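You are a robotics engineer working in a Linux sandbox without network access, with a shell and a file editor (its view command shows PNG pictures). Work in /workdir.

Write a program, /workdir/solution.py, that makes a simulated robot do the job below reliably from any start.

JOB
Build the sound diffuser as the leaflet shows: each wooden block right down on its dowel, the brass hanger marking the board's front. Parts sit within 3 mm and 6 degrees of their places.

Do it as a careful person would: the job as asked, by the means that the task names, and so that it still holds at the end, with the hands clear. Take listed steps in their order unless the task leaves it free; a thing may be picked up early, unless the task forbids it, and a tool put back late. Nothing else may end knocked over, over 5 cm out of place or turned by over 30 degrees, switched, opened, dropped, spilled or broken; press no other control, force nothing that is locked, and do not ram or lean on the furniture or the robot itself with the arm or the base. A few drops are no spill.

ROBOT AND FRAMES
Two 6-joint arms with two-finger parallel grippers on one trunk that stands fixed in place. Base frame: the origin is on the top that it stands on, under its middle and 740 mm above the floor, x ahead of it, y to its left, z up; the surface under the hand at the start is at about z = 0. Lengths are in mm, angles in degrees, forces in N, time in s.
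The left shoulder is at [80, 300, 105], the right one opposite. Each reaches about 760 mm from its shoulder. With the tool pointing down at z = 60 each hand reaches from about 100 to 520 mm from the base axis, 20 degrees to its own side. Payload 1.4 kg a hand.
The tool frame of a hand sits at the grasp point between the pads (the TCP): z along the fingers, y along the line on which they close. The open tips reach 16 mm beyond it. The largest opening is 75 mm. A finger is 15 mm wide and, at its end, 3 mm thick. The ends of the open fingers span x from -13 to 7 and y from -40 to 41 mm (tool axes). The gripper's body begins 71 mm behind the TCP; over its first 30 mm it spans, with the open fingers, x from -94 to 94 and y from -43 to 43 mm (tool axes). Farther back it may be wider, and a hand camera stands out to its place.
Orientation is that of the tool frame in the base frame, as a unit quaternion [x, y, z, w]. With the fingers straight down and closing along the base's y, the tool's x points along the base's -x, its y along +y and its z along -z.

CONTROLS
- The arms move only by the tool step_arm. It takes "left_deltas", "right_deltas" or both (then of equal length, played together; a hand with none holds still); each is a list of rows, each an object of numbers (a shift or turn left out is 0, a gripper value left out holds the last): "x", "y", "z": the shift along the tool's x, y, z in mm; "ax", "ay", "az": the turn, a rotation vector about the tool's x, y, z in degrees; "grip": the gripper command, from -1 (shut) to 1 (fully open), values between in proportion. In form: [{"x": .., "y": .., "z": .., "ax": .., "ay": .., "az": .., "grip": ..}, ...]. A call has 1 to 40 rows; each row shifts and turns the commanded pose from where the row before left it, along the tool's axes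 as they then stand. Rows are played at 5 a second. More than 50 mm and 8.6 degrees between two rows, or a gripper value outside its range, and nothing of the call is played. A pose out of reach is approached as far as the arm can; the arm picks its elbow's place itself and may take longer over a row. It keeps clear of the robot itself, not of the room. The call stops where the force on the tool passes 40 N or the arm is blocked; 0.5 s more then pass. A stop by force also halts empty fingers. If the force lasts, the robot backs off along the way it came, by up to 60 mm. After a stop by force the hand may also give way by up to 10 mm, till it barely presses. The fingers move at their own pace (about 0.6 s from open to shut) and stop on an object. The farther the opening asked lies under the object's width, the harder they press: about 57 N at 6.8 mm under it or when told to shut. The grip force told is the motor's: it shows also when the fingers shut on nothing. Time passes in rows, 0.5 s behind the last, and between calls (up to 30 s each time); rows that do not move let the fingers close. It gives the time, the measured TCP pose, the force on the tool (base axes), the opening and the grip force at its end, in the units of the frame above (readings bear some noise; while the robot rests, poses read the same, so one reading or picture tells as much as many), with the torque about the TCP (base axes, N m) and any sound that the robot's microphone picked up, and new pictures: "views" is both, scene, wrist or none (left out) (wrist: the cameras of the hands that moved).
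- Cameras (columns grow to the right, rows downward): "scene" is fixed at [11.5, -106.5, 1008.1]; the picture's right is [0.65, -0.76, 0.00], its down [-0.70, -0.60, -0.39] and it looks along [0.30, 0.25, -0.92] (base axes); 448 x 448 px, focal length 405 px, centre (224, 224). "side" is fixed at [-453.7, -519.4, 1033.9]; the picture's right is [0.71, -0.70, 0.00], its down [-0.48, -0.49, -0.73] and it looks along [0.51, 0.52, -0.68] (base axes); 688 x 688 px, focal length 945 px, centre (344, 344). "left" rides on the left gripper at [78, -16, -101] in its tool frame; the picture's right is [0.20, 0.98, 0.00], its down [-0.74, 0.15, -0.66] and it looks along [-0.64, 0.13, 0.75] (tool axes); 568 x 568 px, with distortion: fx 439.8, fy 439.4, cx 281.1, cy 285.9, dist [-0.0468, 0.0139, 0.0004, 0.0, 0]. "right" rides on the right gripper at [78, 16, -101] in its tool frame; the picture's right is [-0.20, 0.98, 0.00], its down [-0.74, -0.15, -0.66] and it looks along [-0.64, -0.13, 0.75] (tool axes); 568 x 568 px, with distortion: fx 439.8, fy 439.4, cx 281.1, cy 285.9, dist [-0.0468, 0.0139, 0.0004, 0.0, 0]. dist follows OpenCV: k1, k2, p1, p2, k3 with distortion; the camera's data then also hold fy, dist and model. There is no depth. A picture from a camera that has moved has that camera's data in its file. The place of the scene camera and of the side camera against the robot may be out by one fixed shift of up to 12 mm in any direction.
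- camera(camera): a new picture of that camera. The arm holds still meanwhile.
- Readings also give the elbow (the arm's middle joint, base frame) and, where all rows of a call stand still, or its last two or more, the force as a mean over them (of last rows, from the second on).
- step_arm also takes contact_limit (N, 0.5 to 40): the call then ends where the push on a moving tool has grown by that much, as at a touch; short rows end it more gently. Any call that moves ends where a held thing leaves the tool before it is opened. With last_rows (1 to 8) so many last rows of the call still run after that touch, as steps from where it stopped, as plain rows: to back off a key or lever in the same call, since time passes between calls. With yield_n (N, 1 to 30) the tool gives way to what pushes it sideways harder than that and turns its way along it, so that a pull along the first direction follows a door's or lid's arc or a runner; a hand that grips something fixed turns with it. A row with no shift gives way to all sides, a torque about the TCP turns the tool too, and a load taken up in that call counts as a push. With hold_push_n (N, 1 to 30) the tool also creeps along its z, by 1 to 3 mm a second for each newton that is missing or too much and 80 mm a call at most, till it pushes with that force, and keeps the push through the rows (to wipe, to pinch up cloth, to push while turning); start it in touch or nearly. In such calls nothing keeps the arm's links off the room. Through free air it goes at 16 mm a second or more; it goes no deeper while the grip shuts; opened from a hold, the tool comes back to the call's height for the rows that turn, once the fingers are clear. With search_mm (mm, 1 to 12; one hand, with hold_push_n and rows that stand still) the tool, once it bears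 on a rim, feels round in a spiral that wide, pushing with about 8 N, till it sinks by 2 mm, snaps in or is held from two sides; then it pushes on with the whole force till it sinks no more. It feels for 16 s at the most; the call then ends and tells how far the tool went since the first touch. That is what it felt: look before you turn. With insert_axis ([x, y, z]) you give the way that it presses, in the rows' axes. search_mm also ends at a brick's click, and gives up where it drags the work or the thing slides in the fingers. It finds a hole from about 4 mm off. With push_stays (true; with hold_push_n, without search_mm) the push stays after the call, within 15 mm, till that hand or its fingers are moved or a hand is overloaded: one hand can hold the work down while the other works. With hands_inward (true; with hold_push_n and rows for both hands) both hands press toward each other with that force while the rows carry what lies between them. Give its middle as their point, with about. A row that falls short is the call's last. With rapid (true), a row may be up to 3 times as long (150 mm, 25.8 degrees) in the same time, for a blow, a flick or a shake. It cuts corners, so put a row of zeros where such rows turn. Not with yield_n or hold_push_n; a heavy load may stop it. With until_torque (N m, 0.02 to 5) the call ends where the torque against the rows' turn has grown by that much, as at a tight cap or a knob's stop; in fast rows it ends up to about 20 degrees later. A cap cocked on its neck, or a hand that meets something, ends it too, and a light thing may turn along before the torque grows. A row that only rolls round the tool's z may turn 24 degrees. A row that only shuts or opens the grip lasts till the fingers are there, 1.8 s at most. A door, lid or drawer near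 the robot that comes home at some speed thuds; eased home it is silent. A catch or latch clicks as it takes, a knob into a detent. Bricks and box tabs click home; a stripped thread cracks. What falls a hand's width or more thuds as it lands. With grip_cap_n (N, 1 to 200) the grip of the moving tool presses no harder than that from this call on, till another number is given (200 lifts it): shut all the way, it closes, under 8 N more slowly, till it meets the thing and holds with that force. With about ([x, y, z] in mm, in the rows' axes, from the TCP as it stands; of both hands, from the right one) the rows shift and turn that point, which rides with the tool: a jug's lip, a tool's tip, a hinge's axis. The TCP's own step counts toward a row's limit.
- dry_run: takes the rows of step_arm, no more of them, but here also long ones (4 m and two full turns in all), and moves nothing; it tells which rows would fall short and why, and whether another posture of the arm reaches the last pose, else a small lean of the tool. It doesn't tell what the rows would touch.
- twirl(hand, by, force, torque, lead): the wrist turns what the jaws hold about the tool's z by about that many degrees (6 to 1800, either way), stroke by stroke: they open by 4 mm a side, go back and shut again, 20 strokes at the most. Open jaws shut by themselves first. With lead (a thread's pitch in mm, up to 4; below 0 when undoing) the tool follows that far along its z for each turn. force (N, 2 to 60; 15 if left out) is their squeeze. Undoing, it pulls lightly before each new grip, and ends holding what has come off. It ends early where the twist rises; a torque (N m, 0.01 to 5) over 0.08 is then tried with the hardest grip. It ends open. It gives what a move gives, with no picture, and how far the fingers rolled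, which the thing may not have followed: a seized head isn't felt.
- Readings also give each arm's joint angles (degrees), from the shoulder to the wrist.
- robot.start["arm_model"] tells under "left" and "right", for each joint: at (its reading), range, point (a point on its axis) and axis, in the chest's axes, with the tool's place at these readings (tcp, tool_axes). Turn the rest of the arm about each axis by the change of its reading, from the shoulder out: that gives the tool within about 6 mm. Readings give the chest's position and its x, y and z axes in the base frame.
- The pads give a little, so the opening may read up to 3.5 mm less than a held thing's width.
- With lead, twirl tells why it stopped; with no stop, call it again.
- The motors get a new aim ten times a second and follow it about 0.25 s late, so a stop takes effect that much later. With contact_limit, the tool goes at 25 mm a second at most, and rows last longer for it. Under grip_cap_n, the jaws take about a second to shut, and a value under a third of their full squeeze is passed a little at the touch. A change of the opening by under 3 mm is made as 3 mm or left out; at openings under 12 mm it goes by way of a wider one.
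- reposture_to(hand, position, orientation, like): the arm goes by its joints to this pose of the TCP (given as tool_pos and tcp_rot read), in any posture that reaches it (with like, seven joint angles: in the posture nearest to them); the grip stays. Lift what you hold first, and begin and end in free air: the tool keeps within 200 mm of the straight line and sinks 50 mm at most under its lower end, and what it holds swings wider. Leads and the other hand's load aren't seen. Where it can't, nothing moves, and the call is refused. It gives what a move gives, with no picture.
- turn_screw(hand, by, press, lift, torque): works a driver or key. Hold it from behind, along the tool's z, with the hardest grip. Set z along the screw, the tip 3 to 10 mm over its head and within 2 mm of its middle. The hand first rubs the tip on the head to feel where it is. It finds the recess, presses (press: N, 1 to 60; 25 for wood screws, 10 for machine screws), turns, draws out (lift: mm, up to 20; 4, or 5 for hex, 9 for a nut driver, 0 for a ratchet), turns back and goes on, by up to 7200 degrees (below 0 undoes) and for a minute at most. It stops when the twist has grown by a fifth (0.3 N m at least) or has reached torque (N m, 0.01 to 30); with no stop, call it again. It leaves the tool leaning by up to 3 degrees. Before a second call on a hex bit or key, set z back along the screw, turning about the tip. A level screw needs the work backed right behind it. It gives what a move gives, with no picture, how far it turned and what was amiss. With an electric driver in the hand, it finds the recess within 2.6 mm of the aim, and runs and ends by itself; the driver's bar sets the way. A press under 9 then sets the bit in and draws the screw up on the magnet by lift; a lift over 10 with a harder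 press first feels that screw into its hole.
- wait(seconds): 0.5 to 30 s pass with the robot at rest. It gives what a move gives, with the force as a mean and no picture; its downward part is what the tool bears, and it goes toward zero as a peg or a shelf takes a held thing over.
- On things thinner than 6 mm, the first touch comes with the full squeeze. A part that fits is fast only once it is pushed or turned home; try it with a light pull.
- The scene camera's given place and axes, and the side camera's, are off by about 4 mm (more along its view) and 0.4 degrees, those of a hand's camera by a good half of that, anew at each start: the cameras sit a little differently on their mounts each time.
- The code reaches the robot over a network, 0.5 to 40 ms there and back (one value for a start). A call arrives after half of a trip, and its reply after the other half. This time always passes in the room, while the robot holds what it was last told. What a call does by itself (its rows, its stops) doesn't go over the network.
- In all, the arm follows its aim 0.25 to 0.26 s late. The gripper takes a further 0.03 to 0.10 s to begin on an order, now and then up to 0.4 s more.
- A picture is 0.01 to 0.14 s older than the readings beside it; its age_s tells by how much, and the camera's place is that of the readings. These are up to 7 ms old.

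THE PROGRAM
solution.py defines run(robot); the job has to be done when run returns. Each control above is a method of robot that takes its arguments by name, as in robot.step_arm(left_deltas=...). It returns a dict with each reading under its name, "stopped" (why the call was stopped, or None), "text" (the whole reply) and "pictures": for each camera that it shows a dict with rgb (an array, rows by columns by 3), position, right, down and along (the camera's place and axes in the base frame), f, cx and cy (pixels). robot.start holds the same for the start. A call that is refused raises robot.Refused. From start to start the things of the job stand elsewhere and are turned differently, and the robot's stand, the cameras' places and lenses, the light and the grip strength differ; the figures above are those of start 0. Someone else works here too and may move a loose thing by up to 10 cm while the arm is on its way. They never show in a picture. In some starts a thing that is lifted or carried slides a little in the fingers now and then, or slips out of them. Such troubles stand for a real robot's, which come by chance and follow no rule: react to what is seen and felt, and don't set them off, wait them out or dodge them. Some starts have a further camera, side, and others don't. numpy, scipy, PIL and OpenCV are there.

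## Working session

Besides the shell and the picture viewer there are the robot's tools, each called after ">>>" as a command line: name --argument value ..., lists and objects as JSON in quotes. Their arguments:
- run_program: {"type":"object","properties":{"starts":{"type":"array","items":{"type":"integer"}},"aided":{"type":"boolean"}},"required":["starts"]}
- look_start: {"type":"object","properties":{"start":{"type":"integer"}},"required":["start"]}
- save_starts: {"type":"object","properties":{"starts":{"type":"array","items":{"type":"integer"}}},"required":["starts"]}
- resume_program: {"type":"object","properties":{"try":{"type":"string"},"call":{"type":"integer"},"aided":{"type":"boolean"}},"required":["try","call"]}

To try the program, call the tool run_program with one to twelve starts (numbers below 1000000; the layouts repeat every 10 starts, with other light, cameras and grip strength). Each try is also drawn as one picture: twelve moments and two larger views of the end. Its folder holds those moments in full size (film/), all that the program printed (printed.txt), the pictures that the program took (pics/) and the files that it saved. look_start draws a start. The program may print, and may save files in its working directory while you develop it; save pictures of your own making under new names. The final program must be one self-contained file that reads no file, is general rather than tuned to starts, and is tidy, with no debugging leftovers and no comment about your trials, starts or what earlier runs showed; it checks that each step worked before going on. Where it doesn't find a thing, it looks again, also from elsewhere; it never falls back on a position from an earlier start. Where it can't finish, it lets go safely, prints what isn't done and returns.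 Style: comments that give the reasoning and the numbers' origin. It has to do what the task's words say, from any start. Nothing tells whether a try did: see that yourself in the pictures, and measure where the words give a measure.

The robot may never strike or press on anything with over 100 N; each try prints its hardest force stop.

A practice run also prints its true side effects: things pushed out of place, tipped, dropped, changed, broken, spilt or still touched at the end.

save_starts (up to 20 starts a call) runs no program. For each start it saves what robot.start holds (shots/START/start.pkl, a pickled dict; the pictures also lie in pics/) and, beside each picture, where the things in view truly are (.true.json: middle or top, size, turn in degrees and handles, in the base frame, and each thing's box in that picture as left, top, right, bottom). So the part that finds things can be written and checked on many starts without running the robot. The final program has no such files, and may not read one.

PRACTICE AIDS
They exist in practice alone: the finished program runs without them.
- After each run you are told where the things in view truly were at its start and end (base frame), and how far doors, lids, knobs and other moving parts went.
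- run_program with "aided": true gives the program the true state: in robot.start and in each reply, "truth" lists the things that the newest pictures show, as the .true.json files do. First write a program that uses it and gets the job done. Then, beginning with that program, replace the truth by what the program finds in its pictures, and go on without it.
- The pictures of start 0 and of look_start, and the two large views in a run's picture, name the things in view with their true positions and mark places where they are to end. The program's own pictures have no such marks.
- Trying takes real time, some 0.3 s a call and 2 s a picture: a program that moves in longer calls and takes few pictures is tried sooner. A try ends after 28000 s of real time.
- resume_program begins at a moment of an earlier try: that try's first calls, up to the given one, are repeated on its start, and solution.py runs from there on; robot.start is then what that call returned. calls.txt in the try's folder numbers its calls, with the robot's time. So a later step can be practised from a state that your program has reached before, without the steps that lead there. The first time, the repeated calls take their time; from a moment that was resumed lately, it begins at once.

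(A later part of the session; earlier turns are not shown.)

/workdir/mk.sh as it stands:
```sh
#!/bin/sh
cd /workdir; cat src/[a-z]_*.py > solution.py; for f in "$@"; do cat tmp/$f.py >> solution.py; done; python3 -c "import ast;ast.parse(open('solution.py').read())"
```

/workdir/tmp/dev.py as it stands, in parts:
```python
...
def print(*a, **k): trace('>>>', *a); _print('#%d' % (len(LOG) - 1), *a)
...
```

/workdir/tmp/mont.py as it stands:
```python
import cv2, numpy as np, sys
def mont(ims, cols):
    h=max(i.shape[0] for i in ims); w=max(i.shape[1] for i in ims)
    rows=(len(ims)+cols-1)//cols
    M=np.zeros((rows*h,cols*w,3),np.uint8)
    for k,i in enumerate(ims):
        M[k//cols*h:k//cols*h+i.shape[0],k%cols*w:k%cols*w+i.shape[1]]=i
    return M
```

```bash
cd /workdir && ls runs | tail -15; ls runs/021_start406 | head -30; cat runs/021_start406/printed.txt | head -50; cat tmp/dev.py; cat tmp/lib.py
```

```text
018_start313
019_start310
020_start310
021_start400
021_start401
021_start402
021_start403
021_start404
021_start405
021_start406
021_start407
021_start408
021_start409
021_start410
021_start416
calls.txt
film
film.png
found005.jpg
found345.jpg
log.pkl
look008.jpg
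look011.jpg
look014.jpg
look019.jpg
look022.jpg
look025.jpg
look032.jpg
look039.jpg
look046.jpg
look051.jpg
look058.jpg
look066.jpg
look071.jpg
look078.jpg
look090.jpg
look095.jpg
look102.jpg
look109.jpg
look116.jpg
look123.jpg
look127.jpg
look134.jpg
look139.jpg
look147.jpg
#337 Looking again: the blue block is not where it was
#526 Done: every block is on its dowel.

# ======== development hooks ========
import pickle, time, traceback, os
np.set_printoptions(precision=1, suppress=True, linewidth=200)
DRY = []; LOG = []; FITS = []; STATES = []; NOTES = []
def yaw_of(frame):
    return np.degrees(np.arctan2(frame[1, 0], frame[0, 0]))


def deg(t): return t * [1, 1, 1, 57.3, 57.3, 57.3]
def draw(view, S, z=1):
    im = cv2.resize((255*(view.rgb[..., ::-1].clip(0, 255)/255)**.7).astype(np.uint8), None, fx=z, fy=z, interpolation=cv2.INTER_CUBIC)
    for c in cv2.findContours(cv2.resize(view.clear, None, fx=z, fy=z, interpolation=0), cv2.RETR_LIST, cv2.CHAIN_APPROX_SIMPLE)[0]: cv2.polylines(im, [c], True, (255, 128, 0), 1)
    for s in S:
        for u, g in zip(s.pixels, s.agree):
            cv2.circle(im, tuple((((u+.5)*z-.5)*16).round().astype(int)), int(14*z), (0, 255, 0) if g > .4 else (0, 0, 255) if g < .1 else (0, 255, 255), -1, cv2.LINE_AA, 4)
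    return im
_print = print; OUT = open('trace.txt', 'w')
def trace(*a): _print(*a, file=OUT, flush=True)
def print(*a, **k): trace('>>>', *a); _print('#%d' % (len(LOG) - 1), *a)
class Spy:
    def __init__(s, robot): s.r = robot; s.start = robot.start; s.Refused = robot.Refused; s.n = 0; s.truth = robot.start.get('truth'); LOG.append(('start', {}, robot.start))
    def __getattr__(s, name):
        def call(**kw):
            s.n += 1; r = getattr(s.r, name)(**kw); LOG.append((name, kw, {k: v for k, v in r.items() if k != 'pictures'}))
            if name == 'dry_run' and 'short' in r['text']: DRY.append(r['text'])
            if r.get('truth'): s.truth = r['truth']
            if name == 'step_arm':
                for side in ('left', 'right'):
                    if side + '_deltas' in kw:
                        extra = [k for k, v in r.items() if not k.startswith(('left_', 'right_', 'chest', 'stopped')) and k not in ('text', 'time', 'truth', 'pictures') and 'joints allow' not in k]
                        trace('  #%d t%.1f %s n%d' % (s.n, r['time'], side[0], len(kw[side + '_deltas'])), np.array(r[side + '_tool_pos']), 'F', np.array(r[side + '_contact_force']), 'w', r[side + '_gripper_width'], {k: v for k, v in kw.items() if 'deltas' not in k} or '', (r['stopped'] or '')[:70], extra or '')
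            return r
        return call
def wrap(cls, name):
    def deco(f):
        old = getattr(cls, name); setattr(cls, name, lambda self, *a, **k: f(old, self, *a, **k))
    return deco
_fit = fit
def fit(view, *a, **k):
    s = _fit(view, *a, **k); FITS.append(s); return s
def state(b, kind, arm=None, anchor=None):
    STATES.append(dict(n=b.robot.n, kind=kind, side=arm and arm.side, anchor='board' if anchor is b.board else None if anchor is None else b.blocks.index(anchor),
        arms=[dict({k: copy.deepcopy(getattr(a, k)) for k in ('errors', 'covariance', 'residual', 'reading', 'opening', 'grasp', 'mount', 'mount_support', 'calibrated')}, load=a.load and a.load.colour) for a in b.arms],
        board=b.board.pose.copy(), found=b.board_found, plan=b.board.plan, leaflet=b.leaflet and b.leaflet.pose.copy(), blocks=[(k.colour, k.pose.copy(), k.cell, k.quarter) for k in b.blocks], truth=b.robot.truth))
def name(b): return b.colour + str(b.cell or b.pose[:3, 3].round())
@wrap(Bench, 'align')
def _(old, self, arm, view, bodies):
    load = [s for s in FITS if s.bodies == [arm.load]]; FITS.clear(); p = arm.pose; S = old(self, arm, view, bodies); self.last = S
    load = sorted(load, key=lambda s: -s.support(arm.load)[1])[:1]
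    trace('  #%d look %d %.2f fits %d' % (self.robot.n, *S.support(*bodies), len(FITS)), 'jump', deg(twist_between(arm.pose, p)),
          *(('load %d %.2f' % load[0].support(arm.load), deg(twist_between(arm.grasp, pose(DOWN)))) if load else ()), *['LOST ' + name(b) for b in bodies[1:] if b not in self.blocks])
    cv2.imwrite('look%03d.jpg' % self.robot.n, draw(view, [S] + load)); FITS.clear(); return S
@wrap(Bench, 'look')
def _(old, self, arm, anchor=None):
    state(self, 'look', arm, anchor); FITS.clear(); was = anchor and anchor.pose
    try: return old(self, arm, anchor)
    finally:
        if isinstance(anchor, Block): trace('     anchor', lie(anchor), '%d %.2f' % self.last.support(anchor), deg(twist_between(anchor.pose, was)))
@wrap(Bench, 'moved')
def _(old, self, view):
    state(self, 'check'); FITS.clear(); gone = old(self, view); B = [s for s in FITS if isinstance(s.bodies[0], Board)]
    trace('  #%d check' % self.robot.n, ' '.join('%s%d/%.2f' % ((s.bodies[0].colour or 'B__')[2], *s.support(*s.bodies)) for s in FITS), *[deg(twist_between(s.bodies[0].pose, self.board.pose))[[0, 1, 5]] for s in B], *['LOST ' + (name(b) if b is not self.board else 'BOARD') for b in gone])
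    if gone: cv2.imwrite('look%03d.jpg' % self.robot.n, draw(view, FITS, 2))
    return gone
def lie(b): return name(b) + ('' if b.upright() else ' ax%s%s%s' % (b.pose[:3, 2].round(2) * 10, '' if b.on_table() else ' stray', ' hk' * b.hole_known))
for _n in ('search', 'find_laid_out'):
    @wrap(Bench, _n)
    def _(old, self, view):
        state(self, 'search'); was = list(self.blocks); t = time.process_time(); old(self, view); new = [b for b in self.blocks if b not in was]
        trace('  #%d search %.1fs' % (self.robot.n, time.process_time() - t), [lie(b) for b in new], 'all' if self.all_found() else 'LACKING')
        if new: cv2.imwrite('found%03d.jpg' % self.robot.n, draw(view, [_fit(view, FIXED, [copy.copy(b)], (2,), self.things([b])) for b in new]))
@wrap(Planner, 'lookout')
def _(old, self, faces):
    r = old(self, faces); trace('LOOKOUT', faces[0][0], len(faces), r and (r[0].side, r[1][:3, 3], round(yaw_of(r[1] @ pose(DOWN))))); return r
_hole = shows_hole
def shows_hole(view, end, screens):
    r = _hole(view, end, screens)
    if r is not None and (r or end[2, 2] < .9): trace('     hole', r, end[:3, 3], end[:3, 2] * 10)
    return r
@wrap(Arm, 'press')
def _(old, self, goal, depths, sunk):
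    before = twist_between(self.pose, goal); r = old(self, goal, depths, sunk); trace('     press', depths, r, deg(before), deg(twist_between(self.pose, goal))); return r
@wrap(Planner, 'next_move')
def _(old, self, colour):
    state(self.bench, 'plan'); t = time.process_time(); DRY.clear(); n = self.bench.robot.n; m = old(self, colour)
    trace('MOVE', lie(m.source.block), m.arm.side, 'lean %.0f lift %.0f ease %.0f %.0f' % (np.degrees(np.arctan2(m.grasp[0, 2], -m.grasp[2, 2])), m.source.lift, m.source.ease, m.target.ease), m.target.cell or (m.target.frame[:3, 3], m.target.frame[2, 2].round()), 'w%.0f cpu %.1f dry %d/%d' % (m.width, time.process_time() - t, len(DRY), self.bench.robot.n - n)); return m
_run = run
def run(robot):
    try: _run(Spy(robot))
    except Exception: trace(traceback.format_exc()); print('CRASH', traceback.format_exc().splitlines()[-1])
    finally: pickle.dump(LOG, open('log.pkl', 'wb')); pickle.dump(STATES, open('states.pkl', 'wb'))
import glob,pickle,json,time,sys
sys.path.insert(0,'/workdir/tmp')
exec(compile('\n'.join(open(f).read() for f in sorted(glob.glob('/workdir/src/[a-z]_*.py'))),'src','exec'))
from mont import mont
np.set_printoptions(precision=2,suppress=True,linewidth=200)
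def draw(view,S,z=2):
    im=cv2.resize((255*(view.rgb[...,::-1].clip(0,255)/255)**.7).astype(np.uint8),None,fx=z,fy=z,interpolation=cv2.INTER_CUBIC)
    for c in cv2.findContours(cv2.resize(view.clear,None,fx=z,fy=z,interpolation=0),cv2.RETR_LIST,cv2.CHAIN_APPROX_SIMPLE)[0]: cv2.polylines(im,[c],True,(255,128,0),1)
    for s in (S if isinstance(S,list) else [S]):
      for u,g in zip(s.pixels,s.agree):
        cv2.circle(im,tuple((((u+.5)*z-.5)*16).round().astype(int)),int(11*z),(0,255,0) if g>.4 else (0,0,255) if g<.1 else (0,255,255),-1,cv2.LINE_AA,4)
    return im
def truth_bodies(th):
    b=[t for t in th if 'board' in t['name']][0];R=about_z(b['yaw']+90)
    out=[Board(pose(R,np.array(b['centre'])*[1,1,0]+R@[11,0,0]))]
    out[0].plan=TRUEPLAN
    for t in th:
        if 'block' in t['name']:
            c=t['name'].split()[0];out.append(Block(c,pose(about_z(t['yaw']),[*t['centre'][:2],t['centre'][2] if t['foot_top_z'][0]>1 else HEIGHT[c]/2])))
    return out
TRUEPLAN={(r,c):dict(K='black',R='red',B='blue',W='white')[ch] for r,row in enumerate(['KRBW','WB.K','RKWB','.WBR']) for c,ch in enumerate(row) if ch!='.'}
def load_pic(f):
    j=json.load(open(f[:-3]+'json'));j['rgb']=cv2.imread(f)[...,::-1].copy();return j
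_starts={}
def snaps(pat='*'):
    return [S for f in sorted(glob.glob(f'/workdir/tmp/snaps/{pat}.pkl')) for S in pickle.load(open(f,'rb'))]
def start_of(run):
    if run not in _starts:
        _starts.clear();_starts[run]=pickle.load(open(run+'/log.pkl','rb'))[0][2]
    return _starts[run]
def states(pat,kind=None):
    out=[]
    for d in sorted(glob.glob(f'/workdir/runs/{pat}')):
        fs={}
        calls=[k for k,(n,_,_) in enumerate(pickle.load(open(d+'/log.pkl','rb'))) if n=='camera']
        q=sorted([f for f in glob.glob(d+'/pics/*.png') if '/000_' not in f],key=lambda f:int(f.split('/')[-1].split('_')[0]))
        fs=dict(zip(calls,q))
        for S in pickle.load(open(d+'/states.pkl','rb')):
            S['run']=d;S['n']+=S['kind']=='look';S['file']=fs.get(S['n'])
            if kind in (None,S['kind']): out.append(S)
    return out
def restore(S):
    class R:
        start=start_of(S['run'])
        def dry_run(s,**k): return dict(text='every row is in reach')
        def camera(s,camera): return {'pictures':{camera:load_pic(S['file'])}}
    b=Bench(R());arm=b.arms[S['side']=='right']
    b.board=Board(S['board']);b.board.plan=S['plan'];b.leaflet=S['leaflet'] is not None and Leaflet(S['leaflet']) or None;b.board_found=S.get('found',True)
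    for c,p,cell,q in S['blocks']:
        k=Block(c,p);b.blocks.append(k)
        if cell: k.cell,k.base,k.quarter=cell,b.board,q
    anchor=b.board if S['anchor']=='board' else None if S['anchor'] is None else b.blocks[S['anchor']]
    if 'arms' in S:
        for a,d in zip(b.arms,S['arms']):
            for k,v in d.items(): setattr(a,k,v)
            if a.load: a.load=Block(a.load,a.pose@a.grasp)
        b.place_fixtures()
    else:
        for k,v in S['arm'].items(): setattr(arm,k,v)
        if S['load'] is not None: arm.load=b.blocks.pop(S['load'])
    return b,arm,anchor
def deg(t): return t*[1,1,1,57.3,57.3,57.3]
def tag(S): return S['run'].split('/')[-1]+'#%d'%S['n']
def with_bare(b,A,k):
    for C in [s for s in A[:k] if s['kind']=='check'][-8:]:
        c,_,_=restore(C);c.overview('scene');b.times_bare+=c.times_bare;b.times_seen+=c.times_seen
def yaw_of(frame):
    return np.degrees(np.arctan2(frame[1, 0], frame[0, 0]))
```

```bash
cd /workdir && cat tmp/t64.py; wc -l runs/021_start406/trace.txt; grep -n "Trouble\|MOVE\|move" runs/021_start406/trace.txt | head -80
```

```text
from lib import *
import random
import lib
_fit=fit; N=[0]
def fit(view,d,bodies,*a,**k):
    N[0]+=isinstance(bodies[0],Board); return _fit(view,d,bodies,*a,**k)
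lib.fit=fit
S=states('018_start313','look'); pick=[s for s in S if s['n']==168]
random.seed(0); pick+=random.sample(states('018_start30[2-5]','look'),60)
out=[]
for s in pick:
    b,arm,anchor=restore(s); N[0]=0
    try: b.look(arm,anchor); r='ok'
    except Trouble as t: r=str(t)
    out.append(N[0])
    if N[0]>1 or r!='ok': print(tag(s),N[0],r)
print(out)
538 runs/021_start406/trace.txt
18:MOVE white[134. -22.  13.] left lean 8 lift 36 ease 13 10 (2, 2) w35 cpu 3.1 dry 2/2
39:MOVE white[144. 156.  13.] left lean 8 lift 36 ease 13 10 (1, 0) w35 cpu 2.0 dry 0/2
60:MOVE white[211. 182.  13.] left lean 8 lift 36 ease 13 9 (3, 1) w35 cpu 1.1 dry 0/2
86:MOVE white[195. 239.  13.] left lean 8 lift 36 ease 12 7 (0, 3) w35 cpu 0.5 dry 0/2
106:MOVE red[101. -83.  24.] right lean 8 lift 46 ease 15 14 (3, 3) w35 cpu 4.6 dry 1/2
132:MOVE red[251.  -8.  43.] ax[-0.   0.3 10. ] stray hk right lean 0 lift 43 ease 15 15 (array([160. , -40. ,  23.5]), np.float64(1.0)) w35 cpu 32.3 dry 0/2
150:MOVE red[161. -39.  24.] right lean 8 lift 46 ease 15 14 (3, 3) w35 cpu 5.0 dry 0/2
173:MOVE red[ 257. -103.   24.] right lean 16 lift 46 ease 15 15 (0, 1) w35 cpu 2.4 dry 0/2
196:MOVE black[ 411. -165.   45.] right lean 8 lift 56 ease 15 15 (array([160. , -40. ,  44.5]), np.float64(1.0)) w35 cpu 25.5 dry 11/17
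213:MOVE red[ 349. -158.   23.] right lean 16 lift 36 ease 15 15 (2, 0) w35 cpu 1.1 dry 0/2
237:MOVE blue[283. 253.  34.] left lean 8 lift 46 ease 15 15 (3, 2) w35 cpu 4.2 dry 1/2
266:MOVE blue[430.  89.  34.] left lean 16 lift 46 ease 15 14 (0, 2) w35 cpu 3.1 dry 0/2
293:MOVE blue[334. 190.  34.] left lean 24 lift 36 ease 15 13 (1, 1) w35 cpu 2.2 dry 0/2
330:MOVE blue[347. 274.  34.] left lean 16 lift 36 ease 15 7 (2, 3) w35 cpu 1.3 dry 0/2
342:MOVE blue[279. 220.  34.] left lean 16 lift 36 ease 15 7 (2, 3) w35 cpu 1.4 dry 0/2
378:MOVE black[161. -41.  44.] left lean 24 lift 56 ease 15 13 (0, 0) w35 cpu 4.0 dry 0/2
413:MOVE black[353. 111.  64.] ax[ 0.  -0.1 10. ] stray hk left lean 30 lift 69 ease 15 15 (array([160. ,   0. ,  44.5]), np.float64(1.0)) w35 cpu 7.6 dry 0/2
432:MOVE black[348. -97.  45.] right lean 16 lift 46 ease 15 13 (1, 3) w35 cpu 3.8 dry 1/2
461:MOVE black[161.  -3.  45.] left lean 24 lift 56 ease 15 13 (0, 0) w35 cpu 2.9 dry 2/2
497:MOVE black[417. -78.  45.] right lean 24 lift 46 ease 15 11 (2, 1) w35 cpu 1.1 dry 1/2
```

```bash
cd /workdir && sed -n 106,133p runs/021_start406/trace.txt; echo ...; sed -n 378,414p runs/021_start406/trace.txt
```

```text
MOVE red[101. -83.  24.] right lean 8 lift 46 ease 15 14 (3, 3) w35 cpu 4.6 dry 1/2
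  #113 t153.9 l n17 [278.  395.7 155.7] F [ 2.7 -0.4  0.7] w 46.3   
  #115 t157.8 r n17 [ 84.  -66.2  86.3] F [0.5 0.6 0.7] w 50.0   
  #116 look 241 0.83 fits 2 jump [ 3.4 -3.4 -2.7 -0.  -0.  -0.1]
     anchor red[100. -82.  24.] 62 0.83 [-0.7  1.  -0.   0.  -0.   0.1]
  #117 check _795/0.80 d81/0.88 d32/0.90 d0/0.00 u96/0.90 u96/0.91 u96/0.87 u96/0.92 a111/0.86 a111/0.86 a111/0.74 [ 1.3 -0.4 -0.1]
  #118 t160.5 r n1 [ 76.8 -63.6  73.7] F [ 0.9 -0.4  0.9] w 50.0   
  #119 t162.3 r n3 [ 77.2 -60.9  42. ] F [ 0.6 -0.3  0.6] w 50.0 {'contact_limit': 18.0}  
  #120 t163.2 r n1 [ 78.  -60.5  41.9] F [-0.7  0.4  0.6] w 34.1   
  #122 t168.8 r n25 [238.5   3.4 100.1] F [0.  0.  0.8] w 34.1   
  #123 look 383 0.79 fits 1 jump [-0.2  0.9 -0.2 -0.1 -0.1  0.1] load 37 0.81 [ 0.2  0.3 11.3  0.1  6.9  0.4]
  #124 t170.2 r n1 [238.2   6.8  89. ] F [ 0.1 -0.2  0.4] w 34.1   
  #125 t171.3 r n3 [238.    7.3  76.6] F [0.4 0.6 1.1] w 34.1   
     press (8, 14) True [ 0.6 -0.1  5.4  0.3 -0.2  0.2] [ 0.3  0.1 -6.8 -0.1  0.1 -0.1]
  #126 t172.1 r n1 [238.6   7.6  74.2] F [-0.2  0.3  0.8] w 34.1   
  #127 look 351 0.78 fits 1 jump [ 1.4 -0.3  0.1 -0.1 -0.1 -0.2] load 37 0.88 [-0.9  0.  13.1  0.2  9.4  0.3]
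  #128 t173.4 r n1 [236.1   6.3  73.9] F [3.1 7.3 1.1] w 34.1   
  #129 t174.1 r n1 [237.    6.   76.2] F [ 0.5  0.5 -1.4] w 34.1   
  #130 t175.1 r n2 [239.2   6.2  68.2] F [-0.3  1.7 -0.4] w 34.1   
     press (8, 14) True [-0.7 -0.   3.7 -0.3  0.1 -0. ] [ 1.4  0.  -4.4  0.3  0.  -0.1]
  #131 t176.2 r n3 [237.9   6.9  59.1] F [ 0.2 -0.1  4. ] w 34.1   
     press (5, 12, 20) True [ 1.4  0.   8.7  0.3  0.  -0.1] [ 0.1  0.4 -0.5  0.4 -0.3  0.1]
  #132 t176.9 r n1 [238.3   7.4  59.3] F [0.7 0.2 1.7] w 46.1   
  #133 t178.0 r n3 [237.9   5.2  93.5] F [-0.4 -1.1 -3.1] w 46.1   
  #134 look 507 0.80 fits 1 jump [-0.4  0.1 -1.   0.   0.1 -0. ]
     anchor red[251.  -8.  43.] ax[-0.   0.3 10. ] stray hk 54 0.65 [-0.3 -1.3  1.7 -1.5 -0.2 -0.5]
MOVE red[251.  -8.  43.] ax[-0.   0.3 10. ] stray hk right lean 0 lift 43 ease 15 15 (array([160. , -40. ,  23.5]), np.float64(1.0)) w35 cpu 32.3 dry 0/2
  #138 t209.5 r n4 [237.2   5.1 112.6] F [-0.5  0.1  3.1] w 50.2   
...
MOVE black[161. -41.  44.] left lean 24 lift 56 ease 15 13 (0, 0) w35 cpu 4.0 dry 0/2
  #381 t507.4 l n5 [161.9 -33.9 129.5] F [ 1.3 -5.5  2.6] w 50.2   
  #382 look 128 0.89 fits 1 jump [ 0.6 -0.3  0.  -0.1 -0.1  0. ]
     anchor black[161. -41.  45.] 65 0.93 [ 0.7 -0.1  0.1  0.   0.   0.6]
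  #383 check _352/0.85 a110/0.94 a63/0.74 a0/0.00 [-0.2 -0.3 -0.5]
  #384 t508.9 l n2 [160.8 -33.8 115.5] F [-0.5 -0.9  1.2] w 50.2   
  #385 t511.1 l n3 [160.1 -34.9  75.6] F [-0.4 -0.2 -0.1] w 50.2 {'contact_limit': 18.0}  
  #386 t511.9 l n1 [161.6 -33.7  71.3] F [0.1 0.  1. ] w 50.2   
  #387 t513.3 l n1 [161.4 -34.   71. ] F [0.  0.1 0.6] w 34.2   
  #389 t516.6 l n14 [350.7 118.7 163.2] F [ 1.7 -0.5  1. ] w 34.2   
  #390 look 336 0.88 fits 1 jump [-0.8  0.5  0.4  0.   0.1 -0. ] load 50 0.93 [ 3.9 -0.2 24.2  0.5 23.4 -0. ]
  #391 t518.0 l n1 [352.2 117.1 159.9] F [ 1.7  0.1 -0.1] w 34.2   
  #392 t519.1 l n3 [352.7 116.5 144.2] F [ 1.8 -1.4  1.2] w 34.2   
     press (8, 14) True [-0.6  0.5  6.7 -0.1  0.3  0. ] [-0.   0.1 -9.  -0.2  0.1 -0.1]
  #393 t519.9 l n1 [351.2 116.7 137.5] F [-5.1  2.3 -3.8] w 34.2   
  #394 t520.6 l n1 [351.2 116.8 137.6] F [-2.5  0.3 -3.6] w 34.2   
  #395 look 341 0.82 fits 1 jump [ 0.9  0.3  0.2 -0.1 -0.1  0.1] load 50 0.93 [ 3.9 -0.2 24.2  0.6 23.5 -0.1]
  #396 t522.0 l n1 [350.4 117.3 136.4] F [ 1.4  0.1 -0.1] w 34.2   
  #397 t523.1 l n3 [350.  117.3 125.6] F [ 3.8 -1.   2.3] w 34.2   
     press (8, 14) True [ 0.3  0.   4.5 -0.2 -0.   0. ] [ 0.   0.1 -6.4  0.   0.  -0.1]
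  #398 t523.8 l n1 [352.  115.6 117.9] F [ 1.2 -0.8  1.3] w 34.2   
  #399 t524.9 l n3 [352.7 115.1 102.8] F [ 0.2 -0.4  1. ] w 34.2   
     press (8, 14) True [-0.6  0.8  7.  -0.3 -0.3 -0.1] [ 0.2  0.4 -8.2  0.3 -0.1  0.3]
  #400 t525.6 l n1 [351.1 113.8 102.3] F [ 0.4 -0.7 -0.5] w 34.2   
  #401 t526.4 l n1 [349.1 115.4 100.1] F [ 2.3  0.  -0.2] w 34.2   
  #402 t527.1 l n1 [349.9 115.  102.3] F [ 0.3  0.5 -1.1] w 34.2   
  #403 look 265 0.83 fits 1 jump [-0.1 -0.4 -0.5  0.1  0.  -0. ] load 50 0.94 [ 4.  -0.2 24.1  0.7 23.3 -0.2]
  #404 t528.6 l n2 [350.2 114.2  93.2] F [1.  0.9 1.4] w 34.2   
     press (8, 14) True [-0.2  0.4  3.7  0.1  0.2  0.3] [ 0.1 -0.4 -5.4 -0.1 -0.2 -0.1]
  #405 t529.8 l n3 [350.2 114.5  84.9] F [-1.1  0.4  1.2] w 34.2   
     press (5, 12, 20) True [ 0.1 -0.4  7.7 -0.1 -0.2 -0.1] [ 0.2  0.  -0.5 -0.3 -0.3  0. ]
  #406 t530.6 l n1 [350.6 114.3  83.7] F [ 0.3 -0.3  1.2] w 46.2   
  #407 t532.0 l n4 [352.3 113.8 133.4] F [ 0.4  0.7 -1.9] w 46.2   
  #408 look 346 0.85 fits 1 jump [-0.4 -0.1 -0.1 -0.   0.  -0.1]
     anchor black[353. 111.  64.] ax[ 0.  -0.1 10. ] stray hk 67 0.79 [-0.7  1.8  1.1  0.8  0.2  0.3]
MOVE black[353. 111.  64.] ax[ 0.  -0.1 10. ] stray hk left lean 30 lift 69 ease 15 15 (array([160. ,   0. ,  44.5]), np.float64(1.0)) w35 cpu 7.6 dry 0/2
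  #412 t541.4 l n2 [349.4 120.3 145.1] F [ 0.2 -1.3  0.1] w 50.2   
```

```bash
cd /workdir && sed -n 133,140p runs/021_start406/trace.txt; echo ...; sed -n 414,420p runs/021_start406/trace.txt; rm -f tmp/a.png; python3 -c "
import cv2,numpy as np,glob
d='runs/021_start406/'
fs=[d+'look134.jpg',d+'look139.jpg',d+'look408.jpg',d+'look413.jpg']
ims=[cv2.imread(f) for f in fs]
print([None if i is None else i.shape for i in ims])
cv2.imwrite('tmp/a.png',np.vstack([np.hstack(ims[:2]),np.hstack(ims[2:])]))
"
```

```text
  #138 t209.5 r n4 [237.2   5.1 112.6] F [-0.5  0.1  3.1] w 50.2   
  #139 look 646 0.81 fits 1 jump [-0.5 -0.3  1.3  0.1  0.   0.1]
     anchor red[250.  -9.  45.] ax[-0.1  0.5 10. ] stray hk 62 0.69 [-0.5 -0.5  1.2 -1.2 -0.2  0.3]
  #140 check _180/0.81 d0/0.00 d21/0.90 u70/0.53 u96/0.90 u96/0.89 u96/0.92 a60/0.79 a99/0.89 a0/0.00 d0/0.00 [ 1.3 -0.5 -0. ]
  #141 t211.1 r n2 [235.3   4.5  90.8] F [1.5 2.6 1.5] w 50.2   
  #142 t212.8 r n2 [237.2   5.6  63.1] F [1.  2.7 1. ] w 50.2 {'contact_limit': 18.0}  
  #143 t214.2 r n1 [236.2   5.6  62.6] F [-0.4 -1.   0.5] w 34.2   
  #144 t215.7 r n5 [236.    5.5  89.2] F [-0.3 -0.6 -2. ] w 34.2   
...
  #412 t541.4 l n2 [349.4 120.3 145.1] F [ 0.2 -1.3  0.1] w 50.2   
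  #413 look 328 0.88 fits 1 jump [-0.1 -0.3  0.4 -0.1  0.  -0. ]
     anchor black[353. 113.  65.] ax[ 0.  -0.2 10. ] stray hk 60 0.87 [-0.6  1.7  1.   0.3  0.1 -0.1]
  #414 check _959/0.80 a110/0.94 a111/0.82 a14/0.42 [-0.1 -0.1 -0.3]
  #415 t542.9 l n2 [348.  124.  131.3] F [-0.1 -1.2  1.2] w 50.2   
  #416 t545.6 l n4 [348.9 121.1  78.2] F [ 0.2 -0.3  2. ] w 50.2 {'contact_limit': 18.0}  
  #417 t546.4 l n1 [349.4 122.5  75.6] F [ 0.  -0.2  2.4] w 50.2   
[(568, 568, 3), (568, 568, 3), (568, 568, 3), (568, 568, 3)]
```

View /workdir/tmp/a.png

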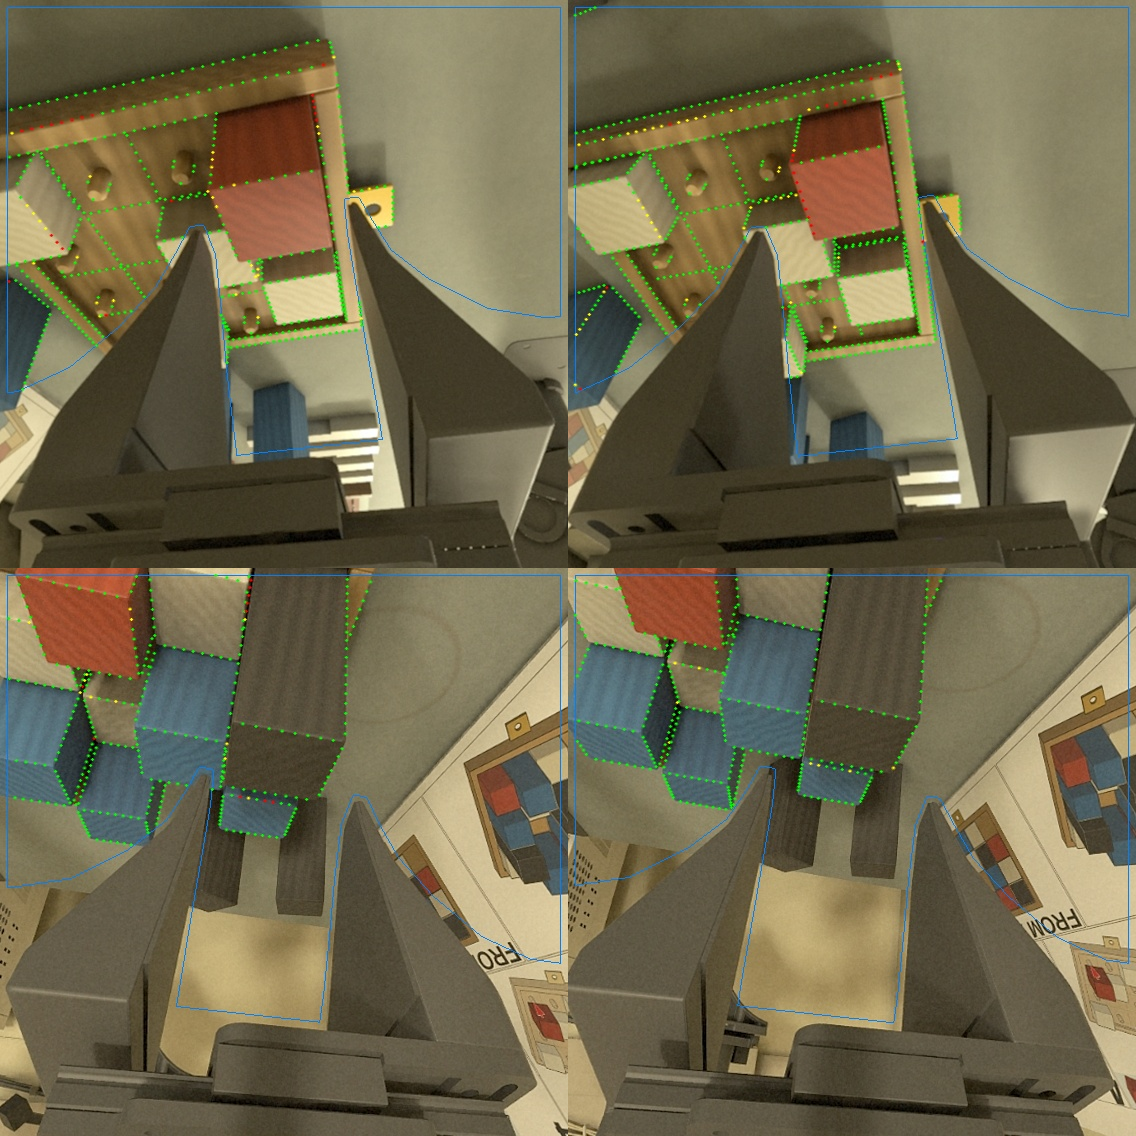

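```bash
cd /workdir && ./mk.sh && wc -l solution.py && grep -n "open(\|pickle\|trace\|truth\|imwrite\|import \|print(" solution.py; awk 'length>100' solution.py | wc -l; python3 -m pyflakes solution.py 2>&1 | head; grep -n -i "start [0-9]\|trial\|run [0-9]\|earlier\|debug" solution.py; md5sum solution.py; cp solution.py tmp/solution_022.py
```

```text
2191 solution.py
16:import copy
17:import itertools
18:from collections import namedtuple
20:import cv2
21:import numpy as np
22:from scipy import linalg, ndimage
23:from scipy.spatial.transform import Rotation
2156:                print("Looking again:", trouble)
2175:                print("Clearing the hands:", trouble)
2179:            print("Not done: the leaflet could not be read, so no block was placed.")
2181:            print("Not done: blocks still to be placed:", ", ".join(missing))
2183:            print("Done: every block is on its dowel.")
0
python3.13: No module named pyflakes
a2f9c3242606469789546e7f45982e38  solution.py
```

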